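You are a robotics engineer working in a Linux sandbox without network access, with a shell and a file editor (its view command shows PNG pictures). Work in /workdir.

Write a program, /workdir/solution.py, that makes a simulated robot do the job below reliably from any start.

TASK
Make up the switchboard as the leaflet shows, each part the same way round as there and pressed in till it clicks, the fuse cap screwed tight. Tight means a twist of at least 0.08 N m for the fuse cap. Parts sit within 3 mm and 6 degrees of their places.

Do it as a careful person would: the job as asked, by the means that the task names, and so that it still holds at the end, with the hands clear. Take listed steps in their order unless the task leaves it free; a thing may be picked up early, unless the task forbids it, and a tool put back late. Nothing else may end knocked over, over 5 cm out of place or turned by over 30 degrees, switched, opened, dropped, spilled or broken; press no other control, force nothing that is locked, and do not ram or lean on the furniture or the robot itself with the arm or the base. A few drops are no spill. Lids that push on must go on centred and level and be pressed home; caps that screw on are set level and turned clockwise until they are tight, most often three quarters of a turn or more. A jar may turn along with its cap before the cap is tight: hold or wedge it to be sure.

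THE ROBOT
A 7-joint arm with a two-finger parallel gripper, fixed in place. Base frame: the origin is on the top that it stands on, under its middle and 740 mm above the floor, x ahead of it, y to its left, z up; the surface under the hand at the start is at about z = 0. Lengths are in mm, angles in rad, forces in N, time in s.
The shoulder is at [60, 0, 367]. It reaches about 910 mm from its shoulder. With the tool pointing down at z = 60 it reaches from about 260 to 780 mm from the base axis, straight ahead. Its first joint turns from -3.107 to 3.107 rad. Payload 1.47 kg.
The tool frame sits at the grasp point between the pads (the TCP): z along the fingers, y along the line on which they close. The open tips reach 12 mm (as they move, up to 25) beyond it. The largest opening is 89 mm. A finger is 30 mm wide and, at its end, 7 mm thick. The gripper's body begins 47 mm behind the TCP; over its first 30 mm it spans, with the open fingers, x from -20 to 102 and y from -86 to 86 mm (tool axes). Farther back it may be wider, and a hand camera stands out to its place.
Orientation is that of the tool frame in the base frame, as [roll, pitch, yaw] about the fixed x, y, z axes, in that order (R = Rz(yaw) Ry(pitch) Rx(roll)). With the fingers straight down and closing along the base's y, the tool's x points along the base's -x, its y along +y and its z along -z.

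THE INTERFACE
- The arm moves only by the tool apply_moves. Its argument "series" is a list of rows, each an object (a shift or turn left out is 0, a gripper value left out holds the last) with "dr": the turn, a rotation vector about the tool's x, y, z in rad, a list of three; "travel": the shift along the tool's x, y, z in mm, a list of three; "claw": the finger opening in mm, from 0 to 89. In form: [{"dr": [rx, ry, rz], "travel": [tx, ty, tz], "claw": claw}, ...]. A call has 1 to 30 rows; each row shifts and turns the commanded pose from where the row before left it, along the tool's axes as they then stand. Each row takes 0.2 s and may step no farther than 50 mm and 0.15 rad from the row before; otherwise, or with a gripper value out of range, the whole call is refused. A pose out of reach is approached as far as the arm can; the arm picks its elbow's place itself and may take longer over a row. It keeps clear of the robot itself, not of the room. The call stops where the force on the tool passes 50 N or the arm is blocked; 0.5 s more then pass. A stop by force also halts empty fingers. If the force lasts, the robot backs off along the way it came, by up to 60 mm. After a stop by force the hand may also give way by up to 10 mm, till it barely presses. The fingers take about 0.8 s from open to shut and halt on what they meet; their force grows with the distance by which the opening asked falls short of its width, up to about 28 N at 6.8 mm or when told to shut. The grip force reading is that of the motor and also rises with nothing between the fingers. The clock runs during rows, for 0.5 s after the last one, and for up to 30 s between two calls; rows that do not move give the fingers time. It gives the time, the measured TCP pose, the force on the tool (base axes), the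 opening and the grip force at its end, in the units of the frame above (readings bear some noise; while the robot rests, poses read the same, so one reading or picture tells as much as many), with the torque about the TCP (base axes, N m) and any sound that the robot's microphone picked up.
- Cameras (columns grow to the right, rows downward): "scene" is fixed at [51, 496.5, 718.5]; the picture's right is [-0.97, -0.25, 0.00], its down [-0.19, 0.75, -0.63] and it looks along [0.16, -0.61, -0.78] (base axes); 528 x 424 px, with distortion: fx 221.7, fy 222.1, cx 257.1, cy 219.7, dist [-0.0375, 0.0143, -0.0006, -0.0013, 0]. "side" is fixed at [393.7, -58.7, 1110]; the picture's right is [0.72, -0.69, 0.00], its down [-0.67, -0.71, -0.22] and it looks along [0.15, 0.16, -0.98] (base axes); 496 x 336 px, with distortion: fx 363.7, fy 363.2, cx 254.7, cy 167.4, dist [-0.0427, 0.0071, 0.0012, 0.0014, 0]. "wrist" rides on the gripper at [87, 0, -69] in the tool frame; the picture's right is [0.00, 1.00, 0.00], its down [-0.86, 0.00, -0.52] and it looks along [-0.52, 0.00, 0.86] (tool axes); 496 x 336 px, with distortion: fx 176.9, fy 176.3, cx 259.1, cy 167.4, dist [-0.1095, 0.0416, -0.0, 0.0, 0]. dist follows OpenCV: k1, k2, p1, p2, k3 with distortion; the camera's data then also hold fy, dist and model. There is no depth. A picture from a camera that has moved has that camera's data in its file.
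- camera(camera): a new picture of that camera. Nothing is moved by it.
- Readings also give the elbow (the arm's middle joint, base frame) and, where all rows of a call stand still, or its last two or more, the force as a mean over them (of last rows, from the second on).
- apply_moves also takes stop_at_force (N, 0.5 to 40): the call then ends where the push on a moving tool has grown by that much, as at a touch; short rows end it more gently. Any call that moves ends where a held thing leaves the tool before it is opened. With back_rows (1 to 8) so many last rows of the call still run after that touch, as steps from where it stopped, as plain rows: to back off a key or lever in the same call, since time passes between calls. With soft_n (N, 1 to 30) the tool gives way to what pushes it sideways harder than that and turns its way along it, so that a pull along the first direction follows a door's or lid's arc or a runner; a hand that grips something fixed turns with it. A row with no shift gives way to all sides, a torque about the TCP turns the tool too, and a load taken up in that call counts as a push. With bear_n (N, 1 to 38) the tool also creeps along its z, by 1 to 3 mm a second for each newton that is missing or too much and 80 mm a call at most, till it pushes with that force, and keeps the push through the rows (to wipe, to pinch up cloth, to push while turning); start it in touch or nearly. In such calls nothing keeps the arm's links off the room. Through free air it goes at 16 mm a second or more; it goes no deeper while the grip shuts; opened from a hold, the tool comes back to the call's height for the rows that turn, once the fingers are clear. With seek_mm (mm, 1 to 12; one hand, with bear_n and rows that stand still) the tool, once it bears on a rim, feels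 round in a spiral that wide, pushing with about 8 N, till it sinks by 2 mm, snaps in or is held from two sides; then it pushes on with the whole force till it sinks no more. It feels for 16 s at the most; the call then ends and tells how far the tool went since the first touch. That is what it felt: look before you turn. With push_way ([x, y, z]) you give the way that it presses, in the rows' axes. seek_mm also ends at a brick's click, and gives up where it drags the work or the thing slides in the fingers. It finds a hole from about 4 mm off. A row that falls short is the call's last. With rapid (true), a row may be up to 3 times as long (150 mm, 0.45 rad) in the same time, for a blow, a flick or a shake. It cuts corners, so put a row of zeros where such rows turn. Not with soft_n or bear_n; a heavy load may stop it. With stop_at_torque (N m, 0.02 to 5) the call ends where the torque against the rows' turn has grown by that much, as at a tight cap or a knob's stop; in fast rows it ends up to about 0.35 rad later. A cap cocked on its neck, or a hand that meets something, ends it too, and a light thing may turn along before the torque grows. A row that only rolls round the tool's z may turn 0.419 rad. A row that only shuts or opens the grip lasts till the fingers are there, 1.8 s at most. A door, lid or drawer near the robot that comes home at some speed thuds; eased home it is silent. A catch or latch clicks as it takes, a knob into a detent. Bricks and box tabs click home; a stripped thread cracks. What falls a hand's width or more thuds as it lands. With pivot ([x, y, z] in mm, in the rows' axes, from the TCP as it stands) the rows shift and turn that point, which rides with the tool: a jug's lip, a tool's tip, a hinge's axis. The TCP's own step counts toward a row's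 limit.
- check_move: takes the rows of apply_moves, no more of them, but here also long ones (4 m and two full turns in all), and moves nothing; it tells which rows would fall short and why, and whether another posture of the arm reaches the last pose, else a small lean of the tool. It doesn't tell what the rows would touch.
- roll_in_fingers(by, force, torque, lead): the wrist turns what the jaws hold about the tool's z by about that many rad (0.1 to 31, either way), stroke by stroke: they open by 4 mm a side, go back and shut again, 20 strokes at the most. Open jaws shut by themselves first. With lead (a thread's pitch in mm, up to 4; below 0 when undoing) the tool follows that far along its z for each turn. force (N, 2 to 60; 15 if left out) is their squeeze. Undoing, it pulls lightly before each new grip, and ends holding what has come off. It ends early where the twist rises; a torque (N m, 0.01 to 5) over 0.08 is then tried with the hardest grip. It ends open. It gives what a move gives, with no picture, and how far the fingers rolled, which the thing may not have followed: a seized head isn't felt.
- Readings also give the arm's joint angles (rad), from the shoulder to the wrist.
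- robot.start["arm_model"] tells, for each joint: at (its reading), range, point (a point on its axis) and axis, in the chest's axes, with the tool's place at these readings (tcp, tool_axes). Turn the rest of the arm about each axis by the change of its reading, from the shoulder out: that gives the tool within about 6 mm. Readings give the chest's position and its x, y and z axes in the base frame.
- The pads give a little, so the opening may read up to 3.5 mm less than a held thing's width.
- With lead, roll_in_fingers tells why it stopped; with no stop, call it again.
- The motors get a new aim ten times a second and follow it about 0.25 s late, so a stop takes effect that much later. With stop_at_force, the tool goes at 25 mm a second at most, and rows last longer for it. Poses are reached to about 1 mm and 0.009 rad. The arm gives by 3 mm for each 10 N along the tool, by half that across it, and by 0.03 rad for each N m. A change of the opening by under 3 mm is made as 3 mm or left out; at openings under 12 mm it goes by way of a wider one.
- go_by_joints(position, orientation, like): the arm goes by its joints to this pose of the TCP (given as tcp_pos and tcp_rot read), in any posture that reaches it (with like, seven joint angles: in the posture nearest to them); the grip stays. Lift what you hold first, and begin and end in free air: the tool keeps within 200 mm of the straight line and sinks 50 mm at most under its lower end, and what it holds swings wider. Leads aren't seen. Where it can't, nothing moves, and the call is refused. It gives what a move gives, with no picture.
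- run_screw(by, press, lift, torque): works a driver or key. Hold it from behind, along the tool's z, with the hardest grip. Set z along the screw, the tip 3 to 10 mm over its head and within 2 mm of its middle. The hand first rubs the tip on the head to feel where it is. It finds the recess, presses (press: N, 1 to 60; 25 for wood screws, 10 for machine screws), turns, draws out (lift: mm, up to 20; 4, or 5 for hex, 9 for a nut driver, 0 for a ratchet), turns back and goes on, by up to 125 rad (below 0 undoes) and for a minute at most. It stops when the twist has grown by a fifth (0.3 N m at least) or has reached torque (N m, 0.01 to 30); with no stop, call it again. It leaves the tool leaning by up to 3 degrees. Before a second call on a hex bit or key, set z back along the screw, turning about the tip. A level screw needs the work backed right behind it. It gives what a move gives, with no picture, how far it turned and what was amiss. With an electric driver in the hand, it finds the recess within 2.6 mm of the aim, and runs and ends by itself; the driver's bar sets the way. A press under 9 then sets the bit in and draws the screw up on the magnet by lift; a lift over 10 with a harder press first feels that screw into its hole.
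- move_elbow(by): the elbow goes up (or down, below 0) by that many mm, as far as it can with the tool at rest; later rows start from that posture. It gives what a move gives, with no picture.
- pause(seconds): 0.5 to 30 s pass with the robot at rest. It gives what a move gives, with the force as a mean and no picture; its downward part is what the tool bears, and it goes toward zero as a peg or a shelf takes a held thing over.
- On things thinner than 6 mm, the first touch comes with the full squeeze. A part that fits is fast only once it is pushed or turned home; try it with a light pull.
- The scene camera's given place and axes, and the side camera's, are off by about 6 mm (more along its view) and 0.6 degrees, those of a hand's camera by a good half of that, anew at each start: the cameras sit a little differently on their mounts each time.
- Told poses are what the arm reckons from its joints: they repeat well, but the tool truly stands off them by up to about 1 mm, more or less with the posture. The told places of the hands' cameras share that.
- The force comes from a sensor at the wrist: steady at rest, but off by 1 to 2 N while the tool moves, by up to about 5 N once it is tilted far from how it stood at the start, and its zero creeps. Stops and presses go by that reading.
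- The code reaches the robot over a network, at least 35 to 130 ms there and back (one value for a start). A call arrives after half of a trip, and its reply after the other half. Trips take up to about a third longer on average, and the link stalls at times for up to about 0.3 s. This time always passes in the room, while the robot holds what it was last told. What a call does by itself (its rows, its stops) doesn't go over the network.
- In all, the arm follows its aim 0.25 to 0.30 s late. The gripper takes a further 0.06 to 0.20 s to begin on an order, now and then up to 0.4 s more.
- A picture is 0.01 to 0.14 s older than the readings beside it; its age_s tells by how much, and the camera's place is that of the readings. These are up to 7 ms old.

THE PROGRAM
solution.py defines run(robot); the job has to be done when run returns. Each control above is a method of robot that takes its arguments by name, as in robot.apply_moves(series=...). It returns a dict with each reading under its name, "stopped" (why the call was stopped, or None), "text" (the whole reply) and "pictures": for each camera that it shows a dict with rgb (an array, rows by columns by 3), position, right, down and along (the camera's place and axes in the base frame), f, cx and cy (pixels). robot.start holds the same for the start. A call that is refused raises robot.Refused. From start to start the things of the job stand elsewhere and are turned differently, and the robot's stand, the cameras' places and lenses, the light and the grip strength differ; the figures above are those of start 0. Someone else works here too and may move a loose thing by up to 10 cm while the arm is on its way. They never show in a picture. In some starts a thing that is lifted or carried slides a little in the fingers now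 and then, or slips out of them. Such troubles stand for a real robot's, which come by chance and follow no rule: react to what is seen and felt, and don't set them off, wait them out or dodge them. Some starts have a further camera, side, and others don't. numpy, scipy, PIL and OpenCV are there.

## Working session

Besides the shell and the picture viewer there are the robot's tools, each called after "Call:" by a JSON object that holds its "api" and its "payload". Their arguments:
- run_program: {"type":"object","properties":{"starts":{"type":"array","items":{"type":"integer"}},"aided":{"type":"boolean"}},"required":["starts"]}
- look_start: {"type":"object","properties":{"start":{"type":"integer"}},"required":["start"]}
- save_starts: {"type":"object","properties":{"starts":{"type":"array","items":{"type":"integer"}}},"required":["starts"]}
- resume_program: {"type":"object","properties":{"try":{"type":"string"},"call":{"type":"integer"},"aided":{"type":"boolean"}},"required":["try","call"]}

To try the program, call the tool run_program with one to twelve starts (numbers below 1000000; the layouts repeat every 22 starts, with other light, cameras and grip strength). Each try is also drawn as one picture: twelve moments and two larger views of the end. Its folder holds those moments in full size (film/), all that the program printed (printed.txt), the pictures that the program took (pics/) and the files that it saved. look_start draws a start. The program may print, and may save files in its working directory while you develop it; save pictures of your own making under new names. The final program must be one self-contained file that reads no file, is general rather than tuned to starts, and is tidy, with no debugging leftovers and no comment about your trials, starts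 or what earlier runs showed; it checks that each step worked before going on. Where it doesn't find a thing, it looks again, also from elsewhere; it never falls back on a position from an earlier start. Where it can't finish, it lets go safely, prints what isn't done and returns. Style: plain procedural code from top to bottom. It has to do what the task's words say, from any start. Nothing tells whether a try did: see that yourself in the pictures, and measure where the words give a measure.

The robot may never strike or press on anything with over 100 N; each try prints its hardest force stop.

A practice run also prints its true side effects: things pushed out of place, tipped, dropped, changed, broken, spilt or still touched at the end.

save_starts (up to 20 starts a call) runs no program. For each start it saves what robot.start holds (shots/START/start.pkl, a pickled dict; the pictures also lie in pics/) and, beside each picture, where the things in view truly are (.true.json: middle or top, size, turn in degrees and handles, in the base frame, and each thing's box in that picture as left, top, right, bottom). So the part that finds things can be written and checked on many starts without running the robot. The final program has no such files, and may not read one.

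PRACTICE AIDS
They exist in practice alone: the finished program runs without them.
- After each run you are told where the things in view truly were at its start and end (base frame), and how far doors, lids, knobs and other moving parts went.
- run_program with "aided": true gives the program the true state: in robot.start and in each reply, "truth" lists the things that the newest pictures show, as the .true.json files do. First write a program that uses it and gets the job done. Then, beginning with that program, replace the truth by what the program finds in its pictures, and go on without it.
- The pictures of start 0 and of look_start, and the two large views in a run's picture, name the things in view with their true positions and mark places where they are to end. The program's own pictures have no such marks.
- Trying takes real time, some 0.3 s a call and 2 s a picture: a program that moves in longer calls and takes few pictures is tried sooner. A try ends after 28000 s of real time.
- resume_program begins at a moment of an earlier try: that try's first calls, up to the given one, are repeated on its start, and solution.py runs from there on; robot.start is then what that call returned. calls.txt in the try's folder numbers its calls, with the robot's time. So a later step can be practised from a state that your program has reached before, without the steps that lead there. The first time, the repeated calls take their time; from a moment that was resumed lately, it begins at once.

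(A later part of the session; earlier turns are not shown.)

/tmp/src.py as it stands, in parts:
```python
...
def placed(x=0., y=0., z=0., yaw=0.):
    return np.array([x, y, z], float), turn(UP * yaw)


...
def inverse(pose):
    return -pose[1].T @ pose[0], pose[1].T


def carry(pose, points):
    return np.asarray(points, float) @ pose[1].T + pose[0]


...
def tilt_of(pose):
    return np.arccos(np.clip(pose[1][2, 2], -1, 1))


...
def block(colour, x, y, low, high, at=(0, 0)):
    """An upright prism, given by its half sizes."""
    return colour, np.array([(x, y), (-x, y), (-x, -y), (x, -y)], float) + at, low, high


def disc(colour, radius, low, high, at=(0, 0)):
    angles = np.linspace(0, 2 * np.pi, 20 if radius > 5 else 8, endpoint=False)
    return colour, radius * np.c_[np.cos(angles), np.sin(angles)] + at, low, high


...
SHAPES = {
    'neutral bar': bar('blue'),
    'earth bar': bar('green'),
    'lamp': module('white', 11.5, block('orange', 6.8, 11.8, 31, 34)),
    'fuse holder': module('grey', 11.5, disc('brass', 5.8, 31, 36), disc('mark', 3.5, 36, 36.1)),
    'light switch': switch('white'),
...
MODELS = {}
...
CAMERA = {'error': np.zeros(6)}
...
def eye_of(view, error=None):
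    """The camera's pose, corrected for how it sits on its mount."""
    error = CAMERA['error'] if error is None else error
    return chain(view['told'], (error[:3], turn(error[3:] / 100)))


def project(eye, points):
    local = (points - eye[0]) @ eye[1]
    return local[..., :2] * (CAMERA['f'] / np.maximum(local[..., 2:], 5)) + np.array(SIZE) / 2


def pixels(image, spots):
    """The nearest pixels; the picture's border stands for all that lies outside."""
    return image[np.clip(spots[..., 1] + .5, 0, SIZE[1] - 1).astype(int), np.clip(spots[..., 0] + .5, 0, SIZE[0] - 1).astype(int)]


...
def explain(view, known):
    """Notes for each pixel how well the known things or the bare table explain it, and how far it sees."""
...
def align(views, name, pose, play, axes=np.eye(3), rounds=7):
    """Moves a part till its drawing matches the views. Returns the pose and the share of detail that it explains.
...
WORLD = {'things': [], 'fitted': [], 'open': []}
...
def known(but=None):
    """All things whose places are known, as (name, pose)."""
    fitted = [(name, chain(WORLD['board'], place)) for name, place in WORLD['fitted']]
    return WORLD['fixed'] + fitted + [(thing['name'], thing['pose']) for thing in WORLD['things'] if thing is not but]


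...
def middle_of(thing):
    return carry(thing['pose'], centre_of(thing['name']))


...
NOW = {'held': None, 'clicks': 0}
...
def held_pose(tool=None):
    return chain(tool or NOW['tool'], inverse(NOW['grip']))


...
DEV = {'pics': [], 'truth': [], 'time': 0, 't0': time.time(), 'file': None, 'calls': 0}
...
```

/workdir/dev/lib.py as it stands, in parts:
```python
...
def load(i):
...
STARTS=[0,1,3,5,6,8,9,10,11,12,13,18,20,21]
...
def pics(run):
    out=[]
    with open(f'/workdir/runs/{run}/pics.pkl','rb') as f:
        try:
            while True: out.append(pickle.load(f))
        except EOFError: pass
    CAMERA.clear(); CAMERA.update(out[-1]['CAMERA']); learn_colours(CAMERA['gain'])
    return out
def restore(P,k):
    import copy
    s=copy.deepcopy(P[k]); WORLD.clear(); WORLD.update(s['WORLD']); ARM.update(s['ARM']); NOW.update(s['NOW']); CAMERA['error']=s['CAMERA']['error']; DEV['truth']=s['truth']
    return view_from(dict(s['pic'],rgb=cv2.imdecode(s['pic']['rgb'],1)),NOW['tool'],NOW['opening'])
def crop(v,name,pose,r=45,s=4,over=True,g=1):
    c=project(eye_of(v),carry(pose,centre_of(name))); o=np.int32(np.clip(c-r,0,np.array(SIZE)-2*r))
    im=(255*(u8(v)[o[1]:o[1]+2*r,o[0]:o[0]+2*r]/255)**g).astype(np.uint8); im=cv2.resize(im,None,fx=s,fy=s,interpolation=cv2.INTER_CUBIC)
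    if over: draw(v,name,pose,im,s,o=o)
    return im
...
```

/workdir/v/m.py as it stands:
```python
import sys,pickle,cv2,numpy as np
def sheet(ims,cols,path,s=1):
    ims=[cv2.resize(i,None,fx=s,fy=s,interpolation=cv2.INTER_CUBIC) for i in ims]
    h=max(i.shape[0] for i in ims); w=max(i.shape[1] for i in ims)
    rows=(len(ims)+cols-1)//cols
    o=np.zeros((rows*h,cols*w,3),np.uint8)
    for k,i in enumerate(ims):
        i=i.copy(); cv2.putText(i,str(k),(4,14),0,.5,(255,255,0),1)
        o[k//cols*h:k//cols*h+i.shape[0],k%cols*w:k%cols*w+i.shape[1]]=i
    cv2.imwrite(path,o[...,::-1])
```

View /workdir/v/a.png

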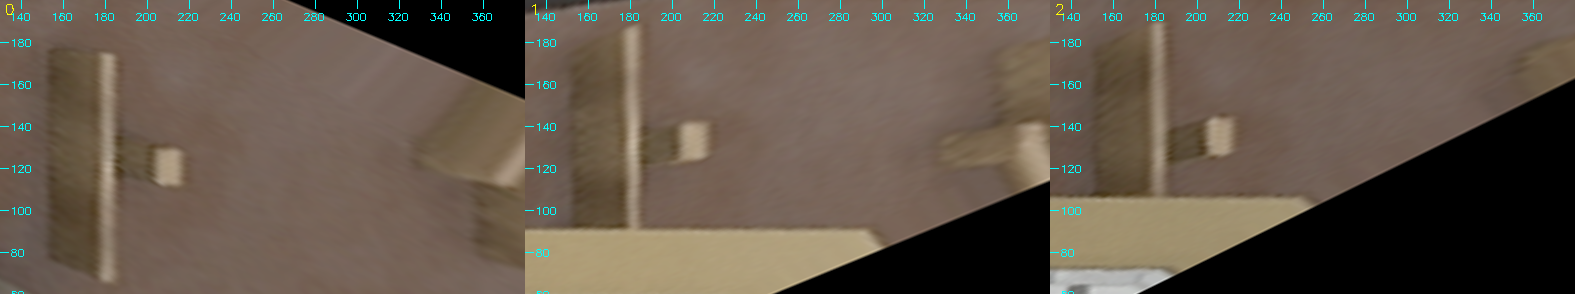

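View /workdir/v/b.png

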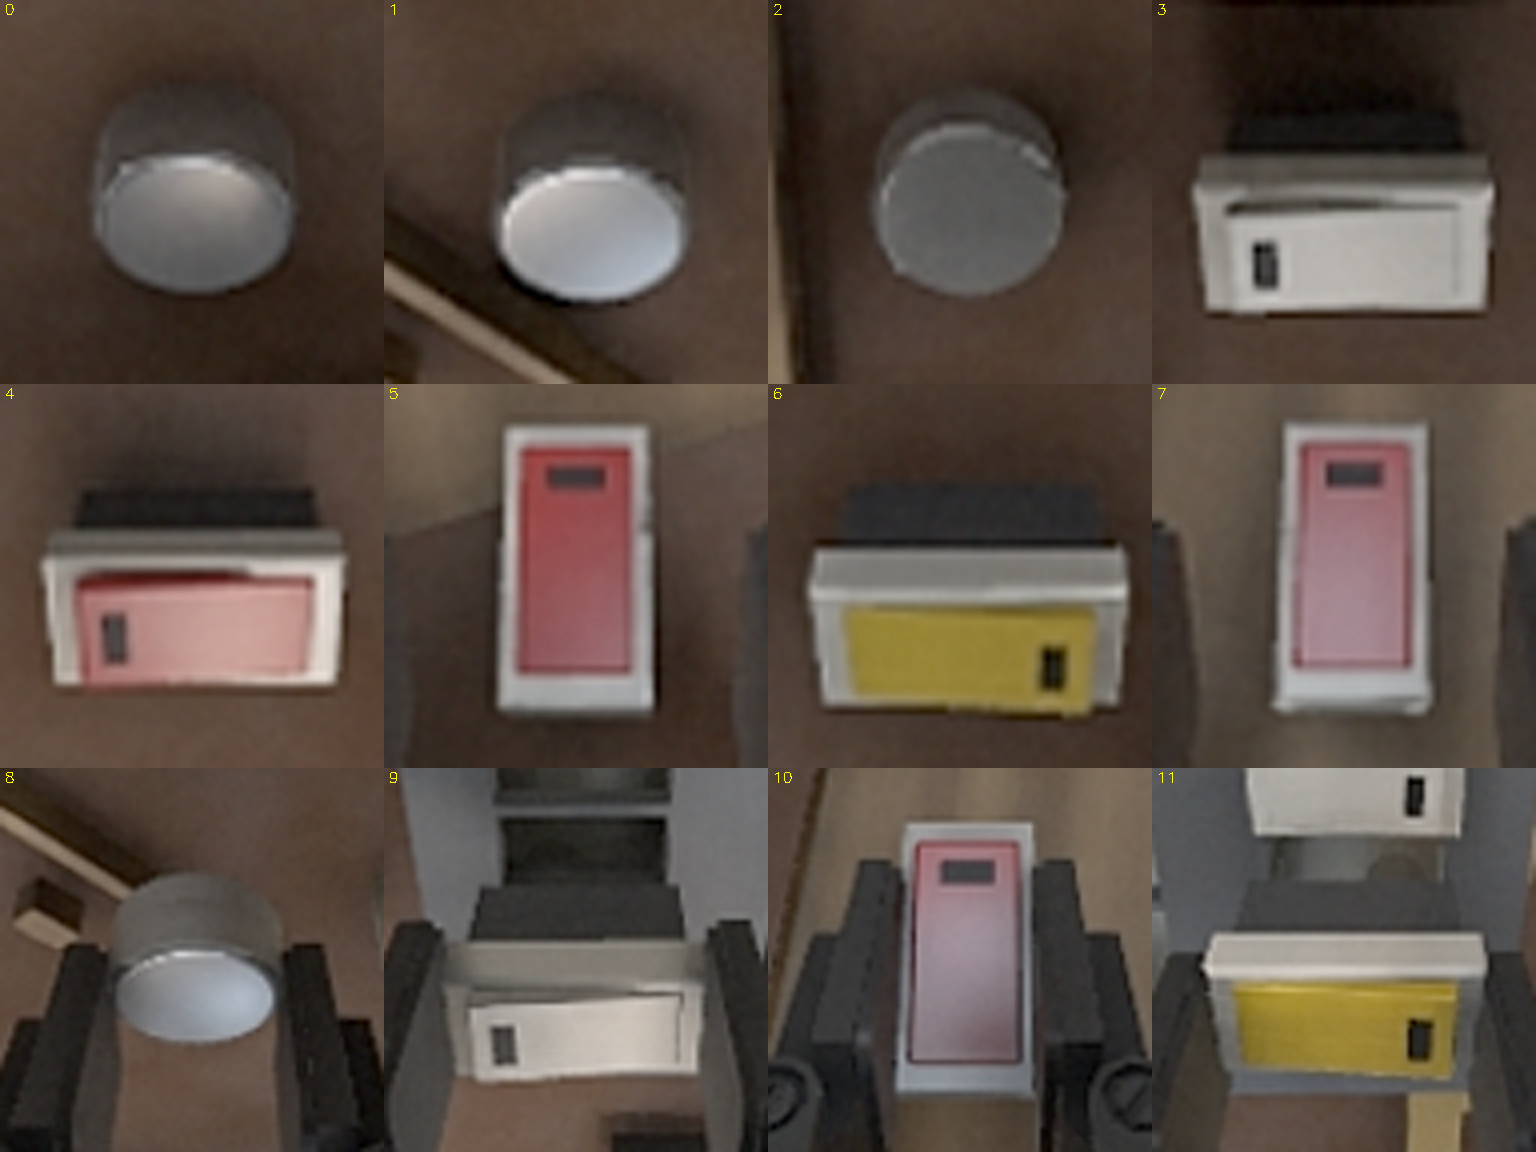

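```bash
cd /workdir; stat -c '%y %n' runs/016_start*/pics.pkl runs/017_start*/pics.pkl runs/017*/step0.pkl; wc -l runs/017*/calls.txt; head -30 runs/017_start0/calls.txt | cut -c1-200; python3 - <<'E'
import pickle
P=[]
with open('/workdir/runs/017_start0/pics.pkl','rb') as f:
    try:
        while True: P.append(pickle.load(f))
    except EOFError: pass
for t in P[30]['truth']+P[84]['truth']: print({k:v for k,v in t.items() if k not in('box',)})
E
```

```text
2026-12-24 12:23:13.002611638 +0000 runs/016_start1/pics.pkl
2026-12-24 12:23:34.774612434 +0000 runs/016_start10/pics.pkl
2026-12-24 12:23:32.276183902 +0000 runs/016_start18/pics.pkl
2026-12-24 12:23:12.558611622 +0000 runs/016_start20/pics.pkl
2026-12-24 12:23:30.746612286 +0000 runs/016_start21/pics.pkl
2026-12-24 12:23:15.546611731 +0000 runs/016_start5/pics.pkl
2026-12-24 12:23:13.923105786 +0000 runs/016_start6/pics.pkl
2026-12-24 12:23:31.166612302 +0000 runs/016_start8/pics.pkl
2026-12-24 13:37:14.494773971 +0000 runs/017_start0/pics.pkl
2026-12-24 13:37:43.258775022 +0000 runs/017_start14/pics.pkl
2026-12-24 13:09:02.137959720 +0000 runs/017_start0/step0.pkl
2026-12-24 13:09:05.193927787 +0000 runs/017_start14/step0.pkl
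  771 runs/017_start0/calls.txt
  731 runs/017_start14/calls.txt
 1502 total
1 3.6 s go_by_joints
2 4.5 s apply_moves
3 4.6 s camera
4 8.2 s go_by_joints
5 9.1 s apply_moves
6 9.2 s camera
7 11.8 s go_by_joints
8 12.7 s apply_moves
9 12.8 s camera
10 15.4 s go_by_joints
11 16.3 s apply_moves
12 16.4 s camera
13 19.6 s go_by_joints
14 20.5 s apply_moves
15 20.6 s camera
16 22.3 s go_by_joints
17 23.1 s apply_moves
18 23.2 s camera
19 24.6 s go_by_joints
20 25.4 s apply_moves
21 25.6 s camera
22 27.4 s go_by_joints
23 28.2 s apply_moves
24 28.3 s camera
25 30.1 s go_by_joints
26 31.0 s apply_moves
27 31.1 s camera
28 33.0 s go_by_joints
29 33.9 s apply_moves
30 34.0 s camera
{'name': 'neutral bar', 'centre': [441.0, 213.0, 25.0], 'size': [60.0, 12.0, 18.0], 'yaw': 0.0, 'tilt': 0, 'foot_top_z': [16.0, 34.0]}
{'name': 'earth bar', 'centre': [540.0, 214.0, 25.0], 'size': [60.0, 12.0, 18.0], 'yaw': 0.0, 'tilt': 0, 'foot_top_z': [16.0, 34.0]}
{'name': 'grey grid', 'centre': [490.0, 214.0, 59.0], 'size': [226.0, 150.0, 13.0], 'yaw': 0.0, 'tilt': 0, 'foot_top_z': [52.0, 65.0]}
{'name': 'indicator lamp', 'centre': [408.0, 248.0, 60.0], 'size': [23.0, 45.0, 34.0], 'yaw': 1.0, 'tilt': 1, 'foot_top_z': [43.0, 77.0]}
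{'name': 'fuse holder', 'centre': [432.0, 247.0, 62.0], 'size': [23.0, 45.0, 36.0], 'yaw': 0.0, 'tilt': 1, 'foot_top_z': [44.0, 80.0]}
{'name': 'light switch', 'centre': [431.0, 337.0, 30.0], 'size': [23.0, 45.0, 36.0], 'yaw': -54.0, 'tilt': 0, 'foot_top_z': [12.0, 48.0]}
{'name': 'light switch', 'centre': [166.0, 219.0, 30.0], 'size': [23.0, 45.0, 36.0], 'yaw': 0.0, 'tilt': 0, 'foot_top_z': [12.0, 48.0]}
{'name': 'light switch', 'centre': [708.0, 219.0, 30.0], 'size': [23.0, 45.0, 36.0], 'yaw': 0.0, 'tilt': 0, 'foot_top_z': [12.0, 48.0]}
{'name': 'bell push', 'centre': [761.0, 219.0, 30.0], 'size': [23.0, 45.0, 36.0], 'yaw': 0.0, 'tilt': 0, 'foot_top_z': [12.0, 48.0]}
{'name': 'fan regulator', 'centre': [243.0, 141.0, 32.0], 'size': [46.0, 45.0, 40.0], 'yaw': 0.0, 'tilt': 0, 'foot_top_z': [12.0, 52.0]}
{'name': 'socket module', 'centre': [320.0, 141.0, 28.0], 'size': [46.0, 45.0, 32.0], 'yaw': 0.0, 'tilt': 0, 'foot_top_z': [12.0, 44.0]}
{'name': 'socket module', 'centre': [733.0, 49.0, 16.0], 'size': [46.0, 45.0, 32.0], 'yaw': -84.0, 'tilt': 0, 'foot_top_z': [0.0, 32.0]}
{'name': 'charger module', 'centre': [451.0, 43.0, 16.0], 'size': [46.0, 45.0, 32.0], 'yaw': -43.0, 'tilt': 0, 'foot_top_z': [0.0, 32.0]}
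{'name': 'power switch', 'centre': [272.0, 219.0, 30.0], 'size': [23.0, 45.0, 36.0], 'yaw': 0.0, 'tilt': 0, 'foot_top_z': [12.0, 48.0]}
{'name': 'power switch', 'centre': [856.0, 223.0, 30.0], 'size': [23.0, 45.0, 36.0], 'yaw': -109.0, 'tilt': 0, 'foot_top_z': [12.0, 48.0]}
{'name': 'gold face plate', 'centre': [745.0, 341.0, 28.0], 'size': [230.0, 154.0, 8.0], 'yaw': 0.0, 'tilt': 0, 'foot_top_z': [24.0, 32.0]}
{'name': 'cartridge fuse', 'centre': [433.0, 248.0, 72.0], 'size': [6.0, 6.0, 32.0], 'yaw': -30.0, 'tilt': 0, 'foot_top_z': [56.0, 88.0]}
{'name': 'neutral bar', 'centre': [441.0, 215.0, 25.0], 'size': [60.0, 12.0, 18.0], 'yaw': 0.0, 'tilt': 0, 'foot_top_z': [16.0, 34.0]}
{'name': 'earth bar', 'centre': [541.0, 214.0, 25.0], 'size': [60.0, 12.0, 18.0], 'yaw': 0.0, 'tilt': 0, 'foot_top_z': [16.0, 34.0]}
{'name': 'grey grid', 'centre': [491.0, 214.0, 59.0], 'size': [226.0, 150.0, 13.0], 'yaw': 0.0, 'tilt': 0, 'foot_top_z': [52.0, 65.0]}
{'name': 'indicator lamp', 'centre': [409.0, 249.0, 60.0], 'size': [23.0, 45.0, 34.0], 'yaw': 0.0, 'tilt': 0, 'foot_top_z': [43.0, 77.0]}
{'name': 'fuse holder', 'centre': [432.0, 249.0, 61.0], 'size': [23.0, 45.0, 36.0], 'yaw': 0.0, 'tilt': 0, 'foot_top_z': [43.0, 79.0]}
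{'name': 'light switch', 'centre': [479.0, 249.0, 61.0], 'size': [23.0, 45.0, 36.0], 'yaw': 0.0, 'tilt': 0, 'foot_top_z': [43.0, 79.0]}
{'name': 'light switch', 'centre': [503.0, 249.0, 61.0], 'size': [23.0, 45.0, 36.0], 'yaw': 0.0, 'tilt': 0, 'foot_top_z': [43.0, 79.0]}
{'name': 'light switch', 'centre': [456.0, 249.0, 62.0], 'size': [23.0, 45.0, 36.0], 'yaw': 0.0, 'tilt': 1, 'foot_top_z': [43.0, 80.0]}
{'name': 'bell push', 'centre': [526.0, 249.0, 61.0], 'size': [23.0, 45.0, 36.0], 'yaw': 0.0, 'tilt': 0, 'foot_top_z': [43.0, 79.0]}
{'name': 'fan regulator', 'centre': [562.0, 248.0, 63.0], 'size': [46.0, 45.0, 40.0], 'yaw': 0.0, 'tilt': 0, 'foot_top_z': [43.0, 83.0]}
{'name': 'socket module', 'centre': [421.0, 181.0, 59.0], 'size': [46.0, 45.0, 32.0], 'yaw': 0.0, 'tilt': 0, 'foot_top_z': [43.0, 75.0]}
{'name': 'socket module', 'centre': [491.0, 180.0, 59.0], 'size': [46.0, 45.0, 32.0], 'yaw': 0.0, 'tilt': 0, 'foot_top_z': [43.0, 75.0]}
{'name': 'charger module', 'centre': [562.0, 180.0, 59.0], 'size': [46.0, 45.0, 32.0], 'yaw': 0.0, 'tilt': 0, 'foot_top_z': [43.0, 75.0]}
{'name': 'power switch', 'centre': [456.0, 181.0, 62.0], 'size': [23.0, 45.0, 36.0], 'yaw': 0.0, 'tilt': 1, 'foot_top_z': [43.0, 80.0]}
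{'name': 'power switch', 'centre': [526.0, 181.0, 62.0], 'size': [23.0, 45.0, 36.0], 'yaw': 0.0, 'tilt': 1, 'foot_top_z': [44.0, 80.0]}
```

```bash
cd /workdir; export OMP_NUM_THREADS=1 OPENBLAS_NUM_THREADS=1; cat > dev/m1.py <<'E'
exec(open('/workdir/dev/lib.py').read())
DEV['file']=open('/dev/null','w')
which=sys.argv[1]
S=[]
for run in ('017_start0','017_start14'):
    P=pics(run)
    for k,s in enumerate(P):
        if k<24: continue
        h=s['NOW']['held']
        v=restore(P,k)
        if h: t=h; pose=held_pose(); explain(v,[])
        else:
            ts=[t for t in WORLD['things'] if np.linalg.norm(middle_of(t)-NOW['tool'][0])<75]
            if not ts: continue
            t=min(ts,key=lambda t:np.linalg.norm(middle_of(t)-NOW['tool'][0])); pose=t['pose']; explain(v,known(t))
        n=t['name']
        if (which=='switch' and n.endswith(('switch','push'))) or n==which:
            if which=='knob' and run=='017_start0' and k>81: continue
            if not h:
                if n=='knob': pose=placed(*pose[0][:2],12 if pose[0][2]>6 else 0)
                pose=align([v],n,pose,(3,3,.01,.01,.01,3))[0]
            S.append((v,n,pose,bool(h),dict(CAMERA),NOW['tool'][1]))
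print(len(S))
def build(p):
    MODELS.clear()
    if which=='switch':
        fx,fy,f0,f1,bx,by,rx,ry,r0,r1,mx,my,mo=p
        for n,c in (('light switch','white'),('bell push','yellow'),('power switch','red')):
            SHAPES[n]=[block('white',fx,fy,f0,f1),block('black',bx,by,0,f0)]+[block(c,rx,ry*(1-k/3),f1,r0+(r1-r0)*k/2,(0,ry*k/3)) for k in range(3)]+[block('mark',mx,my,r1,r1+.2,(0,mo))]
    else:
        r0,h0,r1,h1=p
        SHAPES['knob']=[disc('steel',r0,0,h0),disc('steel',r1,h0,h1)]
def score(p):
    build(p); out=[]
    for v,n,pose,h,C,R in S:
        CAMERA.update(C); out.append(align([v],n,pose,(.5,.5,.2,.05,.05,.3),rounds=3)[1])
    return np.mean(out)
p=np.array([11.5,22.5,22,31,10,20,8.8,17.6,32.5,35,4.5,2,12] if which=='switch' else [15,12.5,13.8,14.],float)
best=score(p); print(best)
for step in (.8,.4,.2):
  for rep in range(2):
    for i in range(len(p)):
        if which=='switch' and i<2: continue
        for s in (step,-step):
            q=p.copy(); q[i]+=s; sc=score(q)
            if sc>best: best,p=sc,q; break
    print(step,round(best,3),p.round(1),flush=True)
E
(timeout 560 python3 dev/m1.py switch > /tmp/a.txt 2>&1 & timeout 560 python3 dev/m1.py knob > /tmp/b.txt 2>&1; wait); cat /tmp/a.txt /tmp/b.txt
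```

```text
18
0.4987325
0.8 0.577 [11.5 22.5 21.2 30.2  9.2 20.   8.8 17.6 33.3 35.   4.5  2.  12. ]
0.8 0.578 [11.5 22.5 21.2 30.2 10.  20.   8.8 17.6 33.3 35.   4.5  2.  12. ]
0.4 0.588 [11.5 22.5 21.2 30.6  9.6 20.4  8.8 17.6 33.7 35.   4.5  2.  12. ]
0.4 0.588 [11.5 22.5 21.2 30.6  9.6 20.4  8.8 17.6 33.7 35.   4.5  2.  12. ]
0.2 0.593 [11.5 22.5 21.2 30.4  9.4 20.4  8.8 17.6 33.7 35.2  4.5  2.  12. ]
0.2 0.593 [11.5 22.5 21.2 30.4  9.4 20.4  8.8 17.4 33.7 35.2  4.5  2.  12. ]
11
0.57665855
0.8 0.617 [15.  13.3 13.8 14.8]
0.8 0.63 [15.  14.1 13.8 14.8]
0.4 0.635 [15.  14.1 13.4 15.2]
0.4 0.646 [14.6 14.1 13.4 15.2]
0.2 0.647 [14.6 14.3 13.4 15. ]
0.2 0.647 [14.6 14.3 13.4 15. ]
```

```bash
cd /workdir; python3 - <<'E'
import json,glob,numpy as np
for s in range(40):
    T={}
    for f in glob.glob(f'shots/{s}/pics/*.true.json'):
        d=json.load(open(f)); d=d if isinstance(d,list) else d.get('things',d)
        for t in d: T[t['name'],tuple(t.get('centre',t.get('top',[0])))]=t
    L=list(T.values())
    g=[(t['name'][:4],t['yaw']) for t in L if 'grid' in t['name'] or 'plate' in t['name']]
    print(s,len(L),g,[(t['name'],t['tilt']) for t in L if t.get('tilt',0)>3])
E
cat > dev/v3.py <<'E'
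exec(open('/workdir/dev/lib.py').read())
ims=[]
for run in ('017_start0','017_start14'):
  P=pics(run)
  for k,s in enumerate(P):
    h=s['NOW']['held']
    if h and h['name'] in('charger','lamp','fuse holder','neutral bar','socket','fan regulator','fuse cap') and len(ims)<15:
        v=restore(P,k); ims.append(crop(v,h['name'],held_pose(),50,3,False,.7))
sheet(ims,5,'v/b.png')
E
python3 dev/v3.py
```

```text
0 16 [('grey', 0.0), ('gold', 0.0)] []
1 16 [('grey', -45.0), ('gold', -45.0)] [('charger module', 18)]
2 16 [('grey', -45.0), ('gold', -45.0)] []
3 16 [('grey', -90.0), ('gold', -90.0)] [('power switch', 49)]
4 16 [('grey', -45.0), ('gold', -45.0)] []
5 16 [('grey', -45.0), ('gold', -45.0)] [('light switch', 30), ('fan regulator', 20)]
6 16 [('grey', -45.0), ('gold', -45.0)] [('charger module', 21)]
7 16 [('grey', -45.0), ('gold', -45.0)] []
8 16 [('grey', 0.0), ('gold', 0.0)] [('socket module', 21)]
9 16 [('grey', -45.0), ('gold', -45.0)] [('socket module', 22), ('power switch', 23)]
10 16 [('grey', -45.0), ('gold', -45.0)] [('fan regulator', 24), ('socket module', 19)]
11 16 [('grey', -90.0), ('gold', -90.0)] [('indicator lamp', 83), ('power switch', 85)]
12 16 [('grey', 180.0)] []
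13 16 [('grey', -45.0), ('gold', -45.0)] [('light switch', 85)]
14 16 [('grey', -45.0), ('gold', -45.0)] []
15 16 [('grey', -45.0), ('gold', -45.0)] []
16 16 [('grey', -45.0), ('gold', -45.0)] []
17 16 [('grey', -45.0), ('gold', -45.0)] []
18 16 [('grey', -45.0), ('gold', -45.0)] [('charger module', 19)]
19 16 [('grey', -45.0), ('gold', -45.0)] []
20 16 [('grey', -45.0), ('gold', -45.0)] [('socket module', 21)]
21 16 [('grey', 0.0)] []
22 16 [('grey', 0.0)] []
23 16 [('grey', -45.0), ('gold', -45.0)] [('charger module', 18)]
24 16 [('grey', -45.0), ('gold', -45.0)] []
25 16 [('grey', -90.0), ('gold', -90.0)] [('power switch', 49)]
26 16 [('grey', -45.0), ('gold', -45.0)] []
27 16 [('grey', -45.0), ('gold', -45.0)] [('light switch', 30), ('fan regulator', 20)]
28 16 [('grey', -45.0), ('gold', -45.0)] [('charger module', 21)]
29 16 [('grey', -45.0), ('gold', -45.0)] []
30 16 [('grey', 0.0), ('gold', 0.0)] [('socket module', 21)]
31 16 [('grey', -45.0), ('gold', -45.0)] [('socket module', 22), ('power switch', 23)]
32 16 [('grey', -45.0), ('gold', -45.0)] [('fan regulator', 24), ('socket module', 19)]
33 16 [('grey', -90.0), ('gold', -90.0)] [('indicator lamp', 83), ('power switch', 85)]
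34 16 [('grey', 180.0)] []
35 16 [('grey', -45.0), ('gold', -45.0)] [('light switch', 85)]
36 16 [('grey', -45.0), ('gold', -45.0)] []
37 16 [('grey', -45.0), ('gold', -45.0)] []
38 16 [('grey', -45.0), ('gold', -45.0)] []
39 16 [('grey', -45.0), ('gold', -45.0)] []
```

View /workdir/v/b.png

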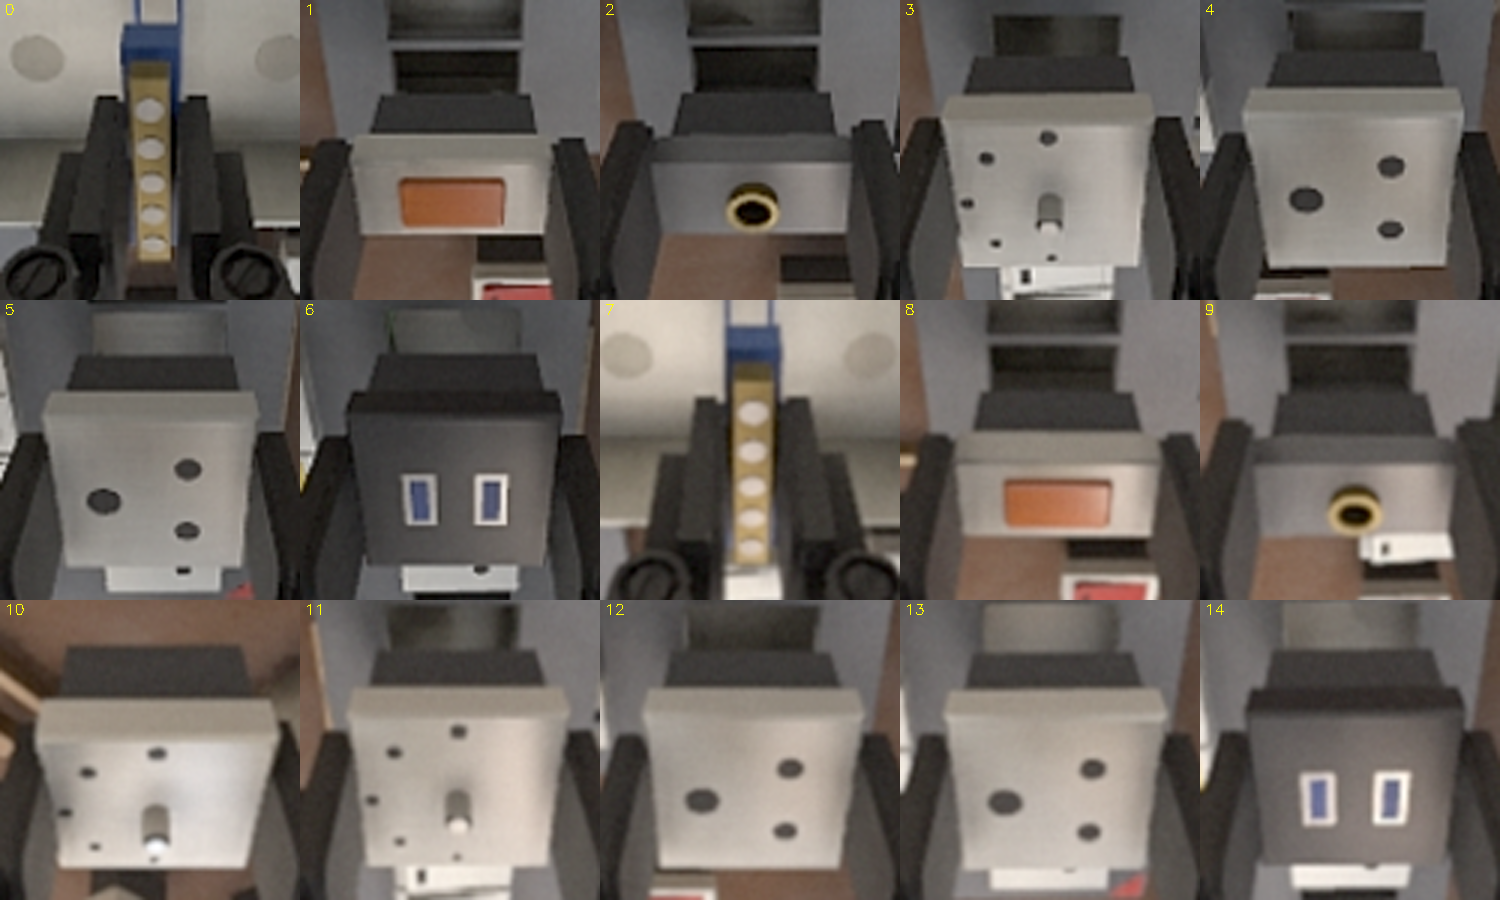

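```bash
cd /workdir; cat > dev/v3.py <<'E'
exec(open('/workdir/dev/lib.py').read())
ims=[]
for i in STARTS:
    W=pickle.load(open(f'dev/world{i}.pkl','rb'))
    W=W['WORLD'] if isinstance(W,dict) and 'WORLD' in W else W[0] if isinstance(W,(tuple,list)) else W
    print(i,[(t['name'],carry(inverse(W['kit']),middle_of(t)).round(),round(np.degrees(tilt_of(t['pose'])))) for t in W['things'] if t['name'] in ('knob','fuse cap')])
    if i in (5,11):
        D=load(i); t=[t for t in W['things'] if t['name']=='fuse cap'][0]
        vs=sorted([v for v in D['views'] if pixels(v['free'],project(eye_of(v),middle_of(t)))],key=lambda v:np.linalg.norm(eye_of(v)[0]-middle_of(t)))[:5]
        for v in vs:
            s=eye_of(v)[0]-middle_of(t); print('   ',np.linalg.norm(s).round(),(s@t['pose'][1][:,2]/np.linalg.norm(s)).round(2))
            ims.append(crop(v,'fuse cap',t['pose'],19,8,False,.5))
sheet(ims,5,'v/b.png')
E
python3 dev/v3.py
```

```text
0 [('knob', array([-320.,  -73.,   19.]), 0), ('fuse cap', array([ 377., -132.,    9.]), 0)]
1 [('knob', array([-320.,  -73.,   19.]), 0), ('fuse cap', array([ 268., -164.,    9.]), 0)]
3 [('knob', array([-320.,  -73.,   19.]), 0), ('fuse cap', array([ 350., -127.,    9.]), 0)]
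5 [('knob', array([-320.,  -73.,   19.]), 0), ('fuse cap', array([ 409., -125.,    9.]), 85)]
    314.0 0.24
    407.0 0.63
    550.0 0.89
6 [('knob', array([-320.,  -73.,   19.]), 0), ('fuse cap', array([ 343., -136.,    9.]), 0)]
8 [('knob', array([-320.,  -72.,   19.]), 0), ('fuse cap', array([ 221., -133.,    9.]), 0)]
9 [('knob', array([-320.,  -73.,   19.]), 0), ('fuse cap', array([ 366., -112.,   21.]), 0)]
10 [('knob', array([-320.,  -73.,   19.]), 0), ('fuse cap', array([ 358., -159.,    9.]), 0)]
11 [('knob', array([-321.,  -73.,   19.]), 0), ('fuse cap', array([ 315., -127.,   10.]), 90)]
    272.0 0.42
    304.0 0.17
    322.0 0.21
    391.0 0.65
    933.0 0.46
12 [('knob', array([-167.,  -53.,   19.]), 0), ('fuse cap', array([ 229., -128.,    9.]), 0)]
13 [('knob', array([-229.,  -72.,   19.]), 0), ('fuse cap', array([ 332., -104.,   21.]), 0)]
18 [('knob', array([-320.,  -72.,   19.]), 0), ('fuse cap', array([ 335., -165.,    9.]), 0)]
20 [('knob', array([-320.,  -72.,   19.]), 0), ('fuse cap', array([232., -77.,  21.]), 0)]
21 [('knob', array([-320.,  -73.,   19.]), 0), ('fuse cap', array([ 304., -169.,    9.]), 0)]
```

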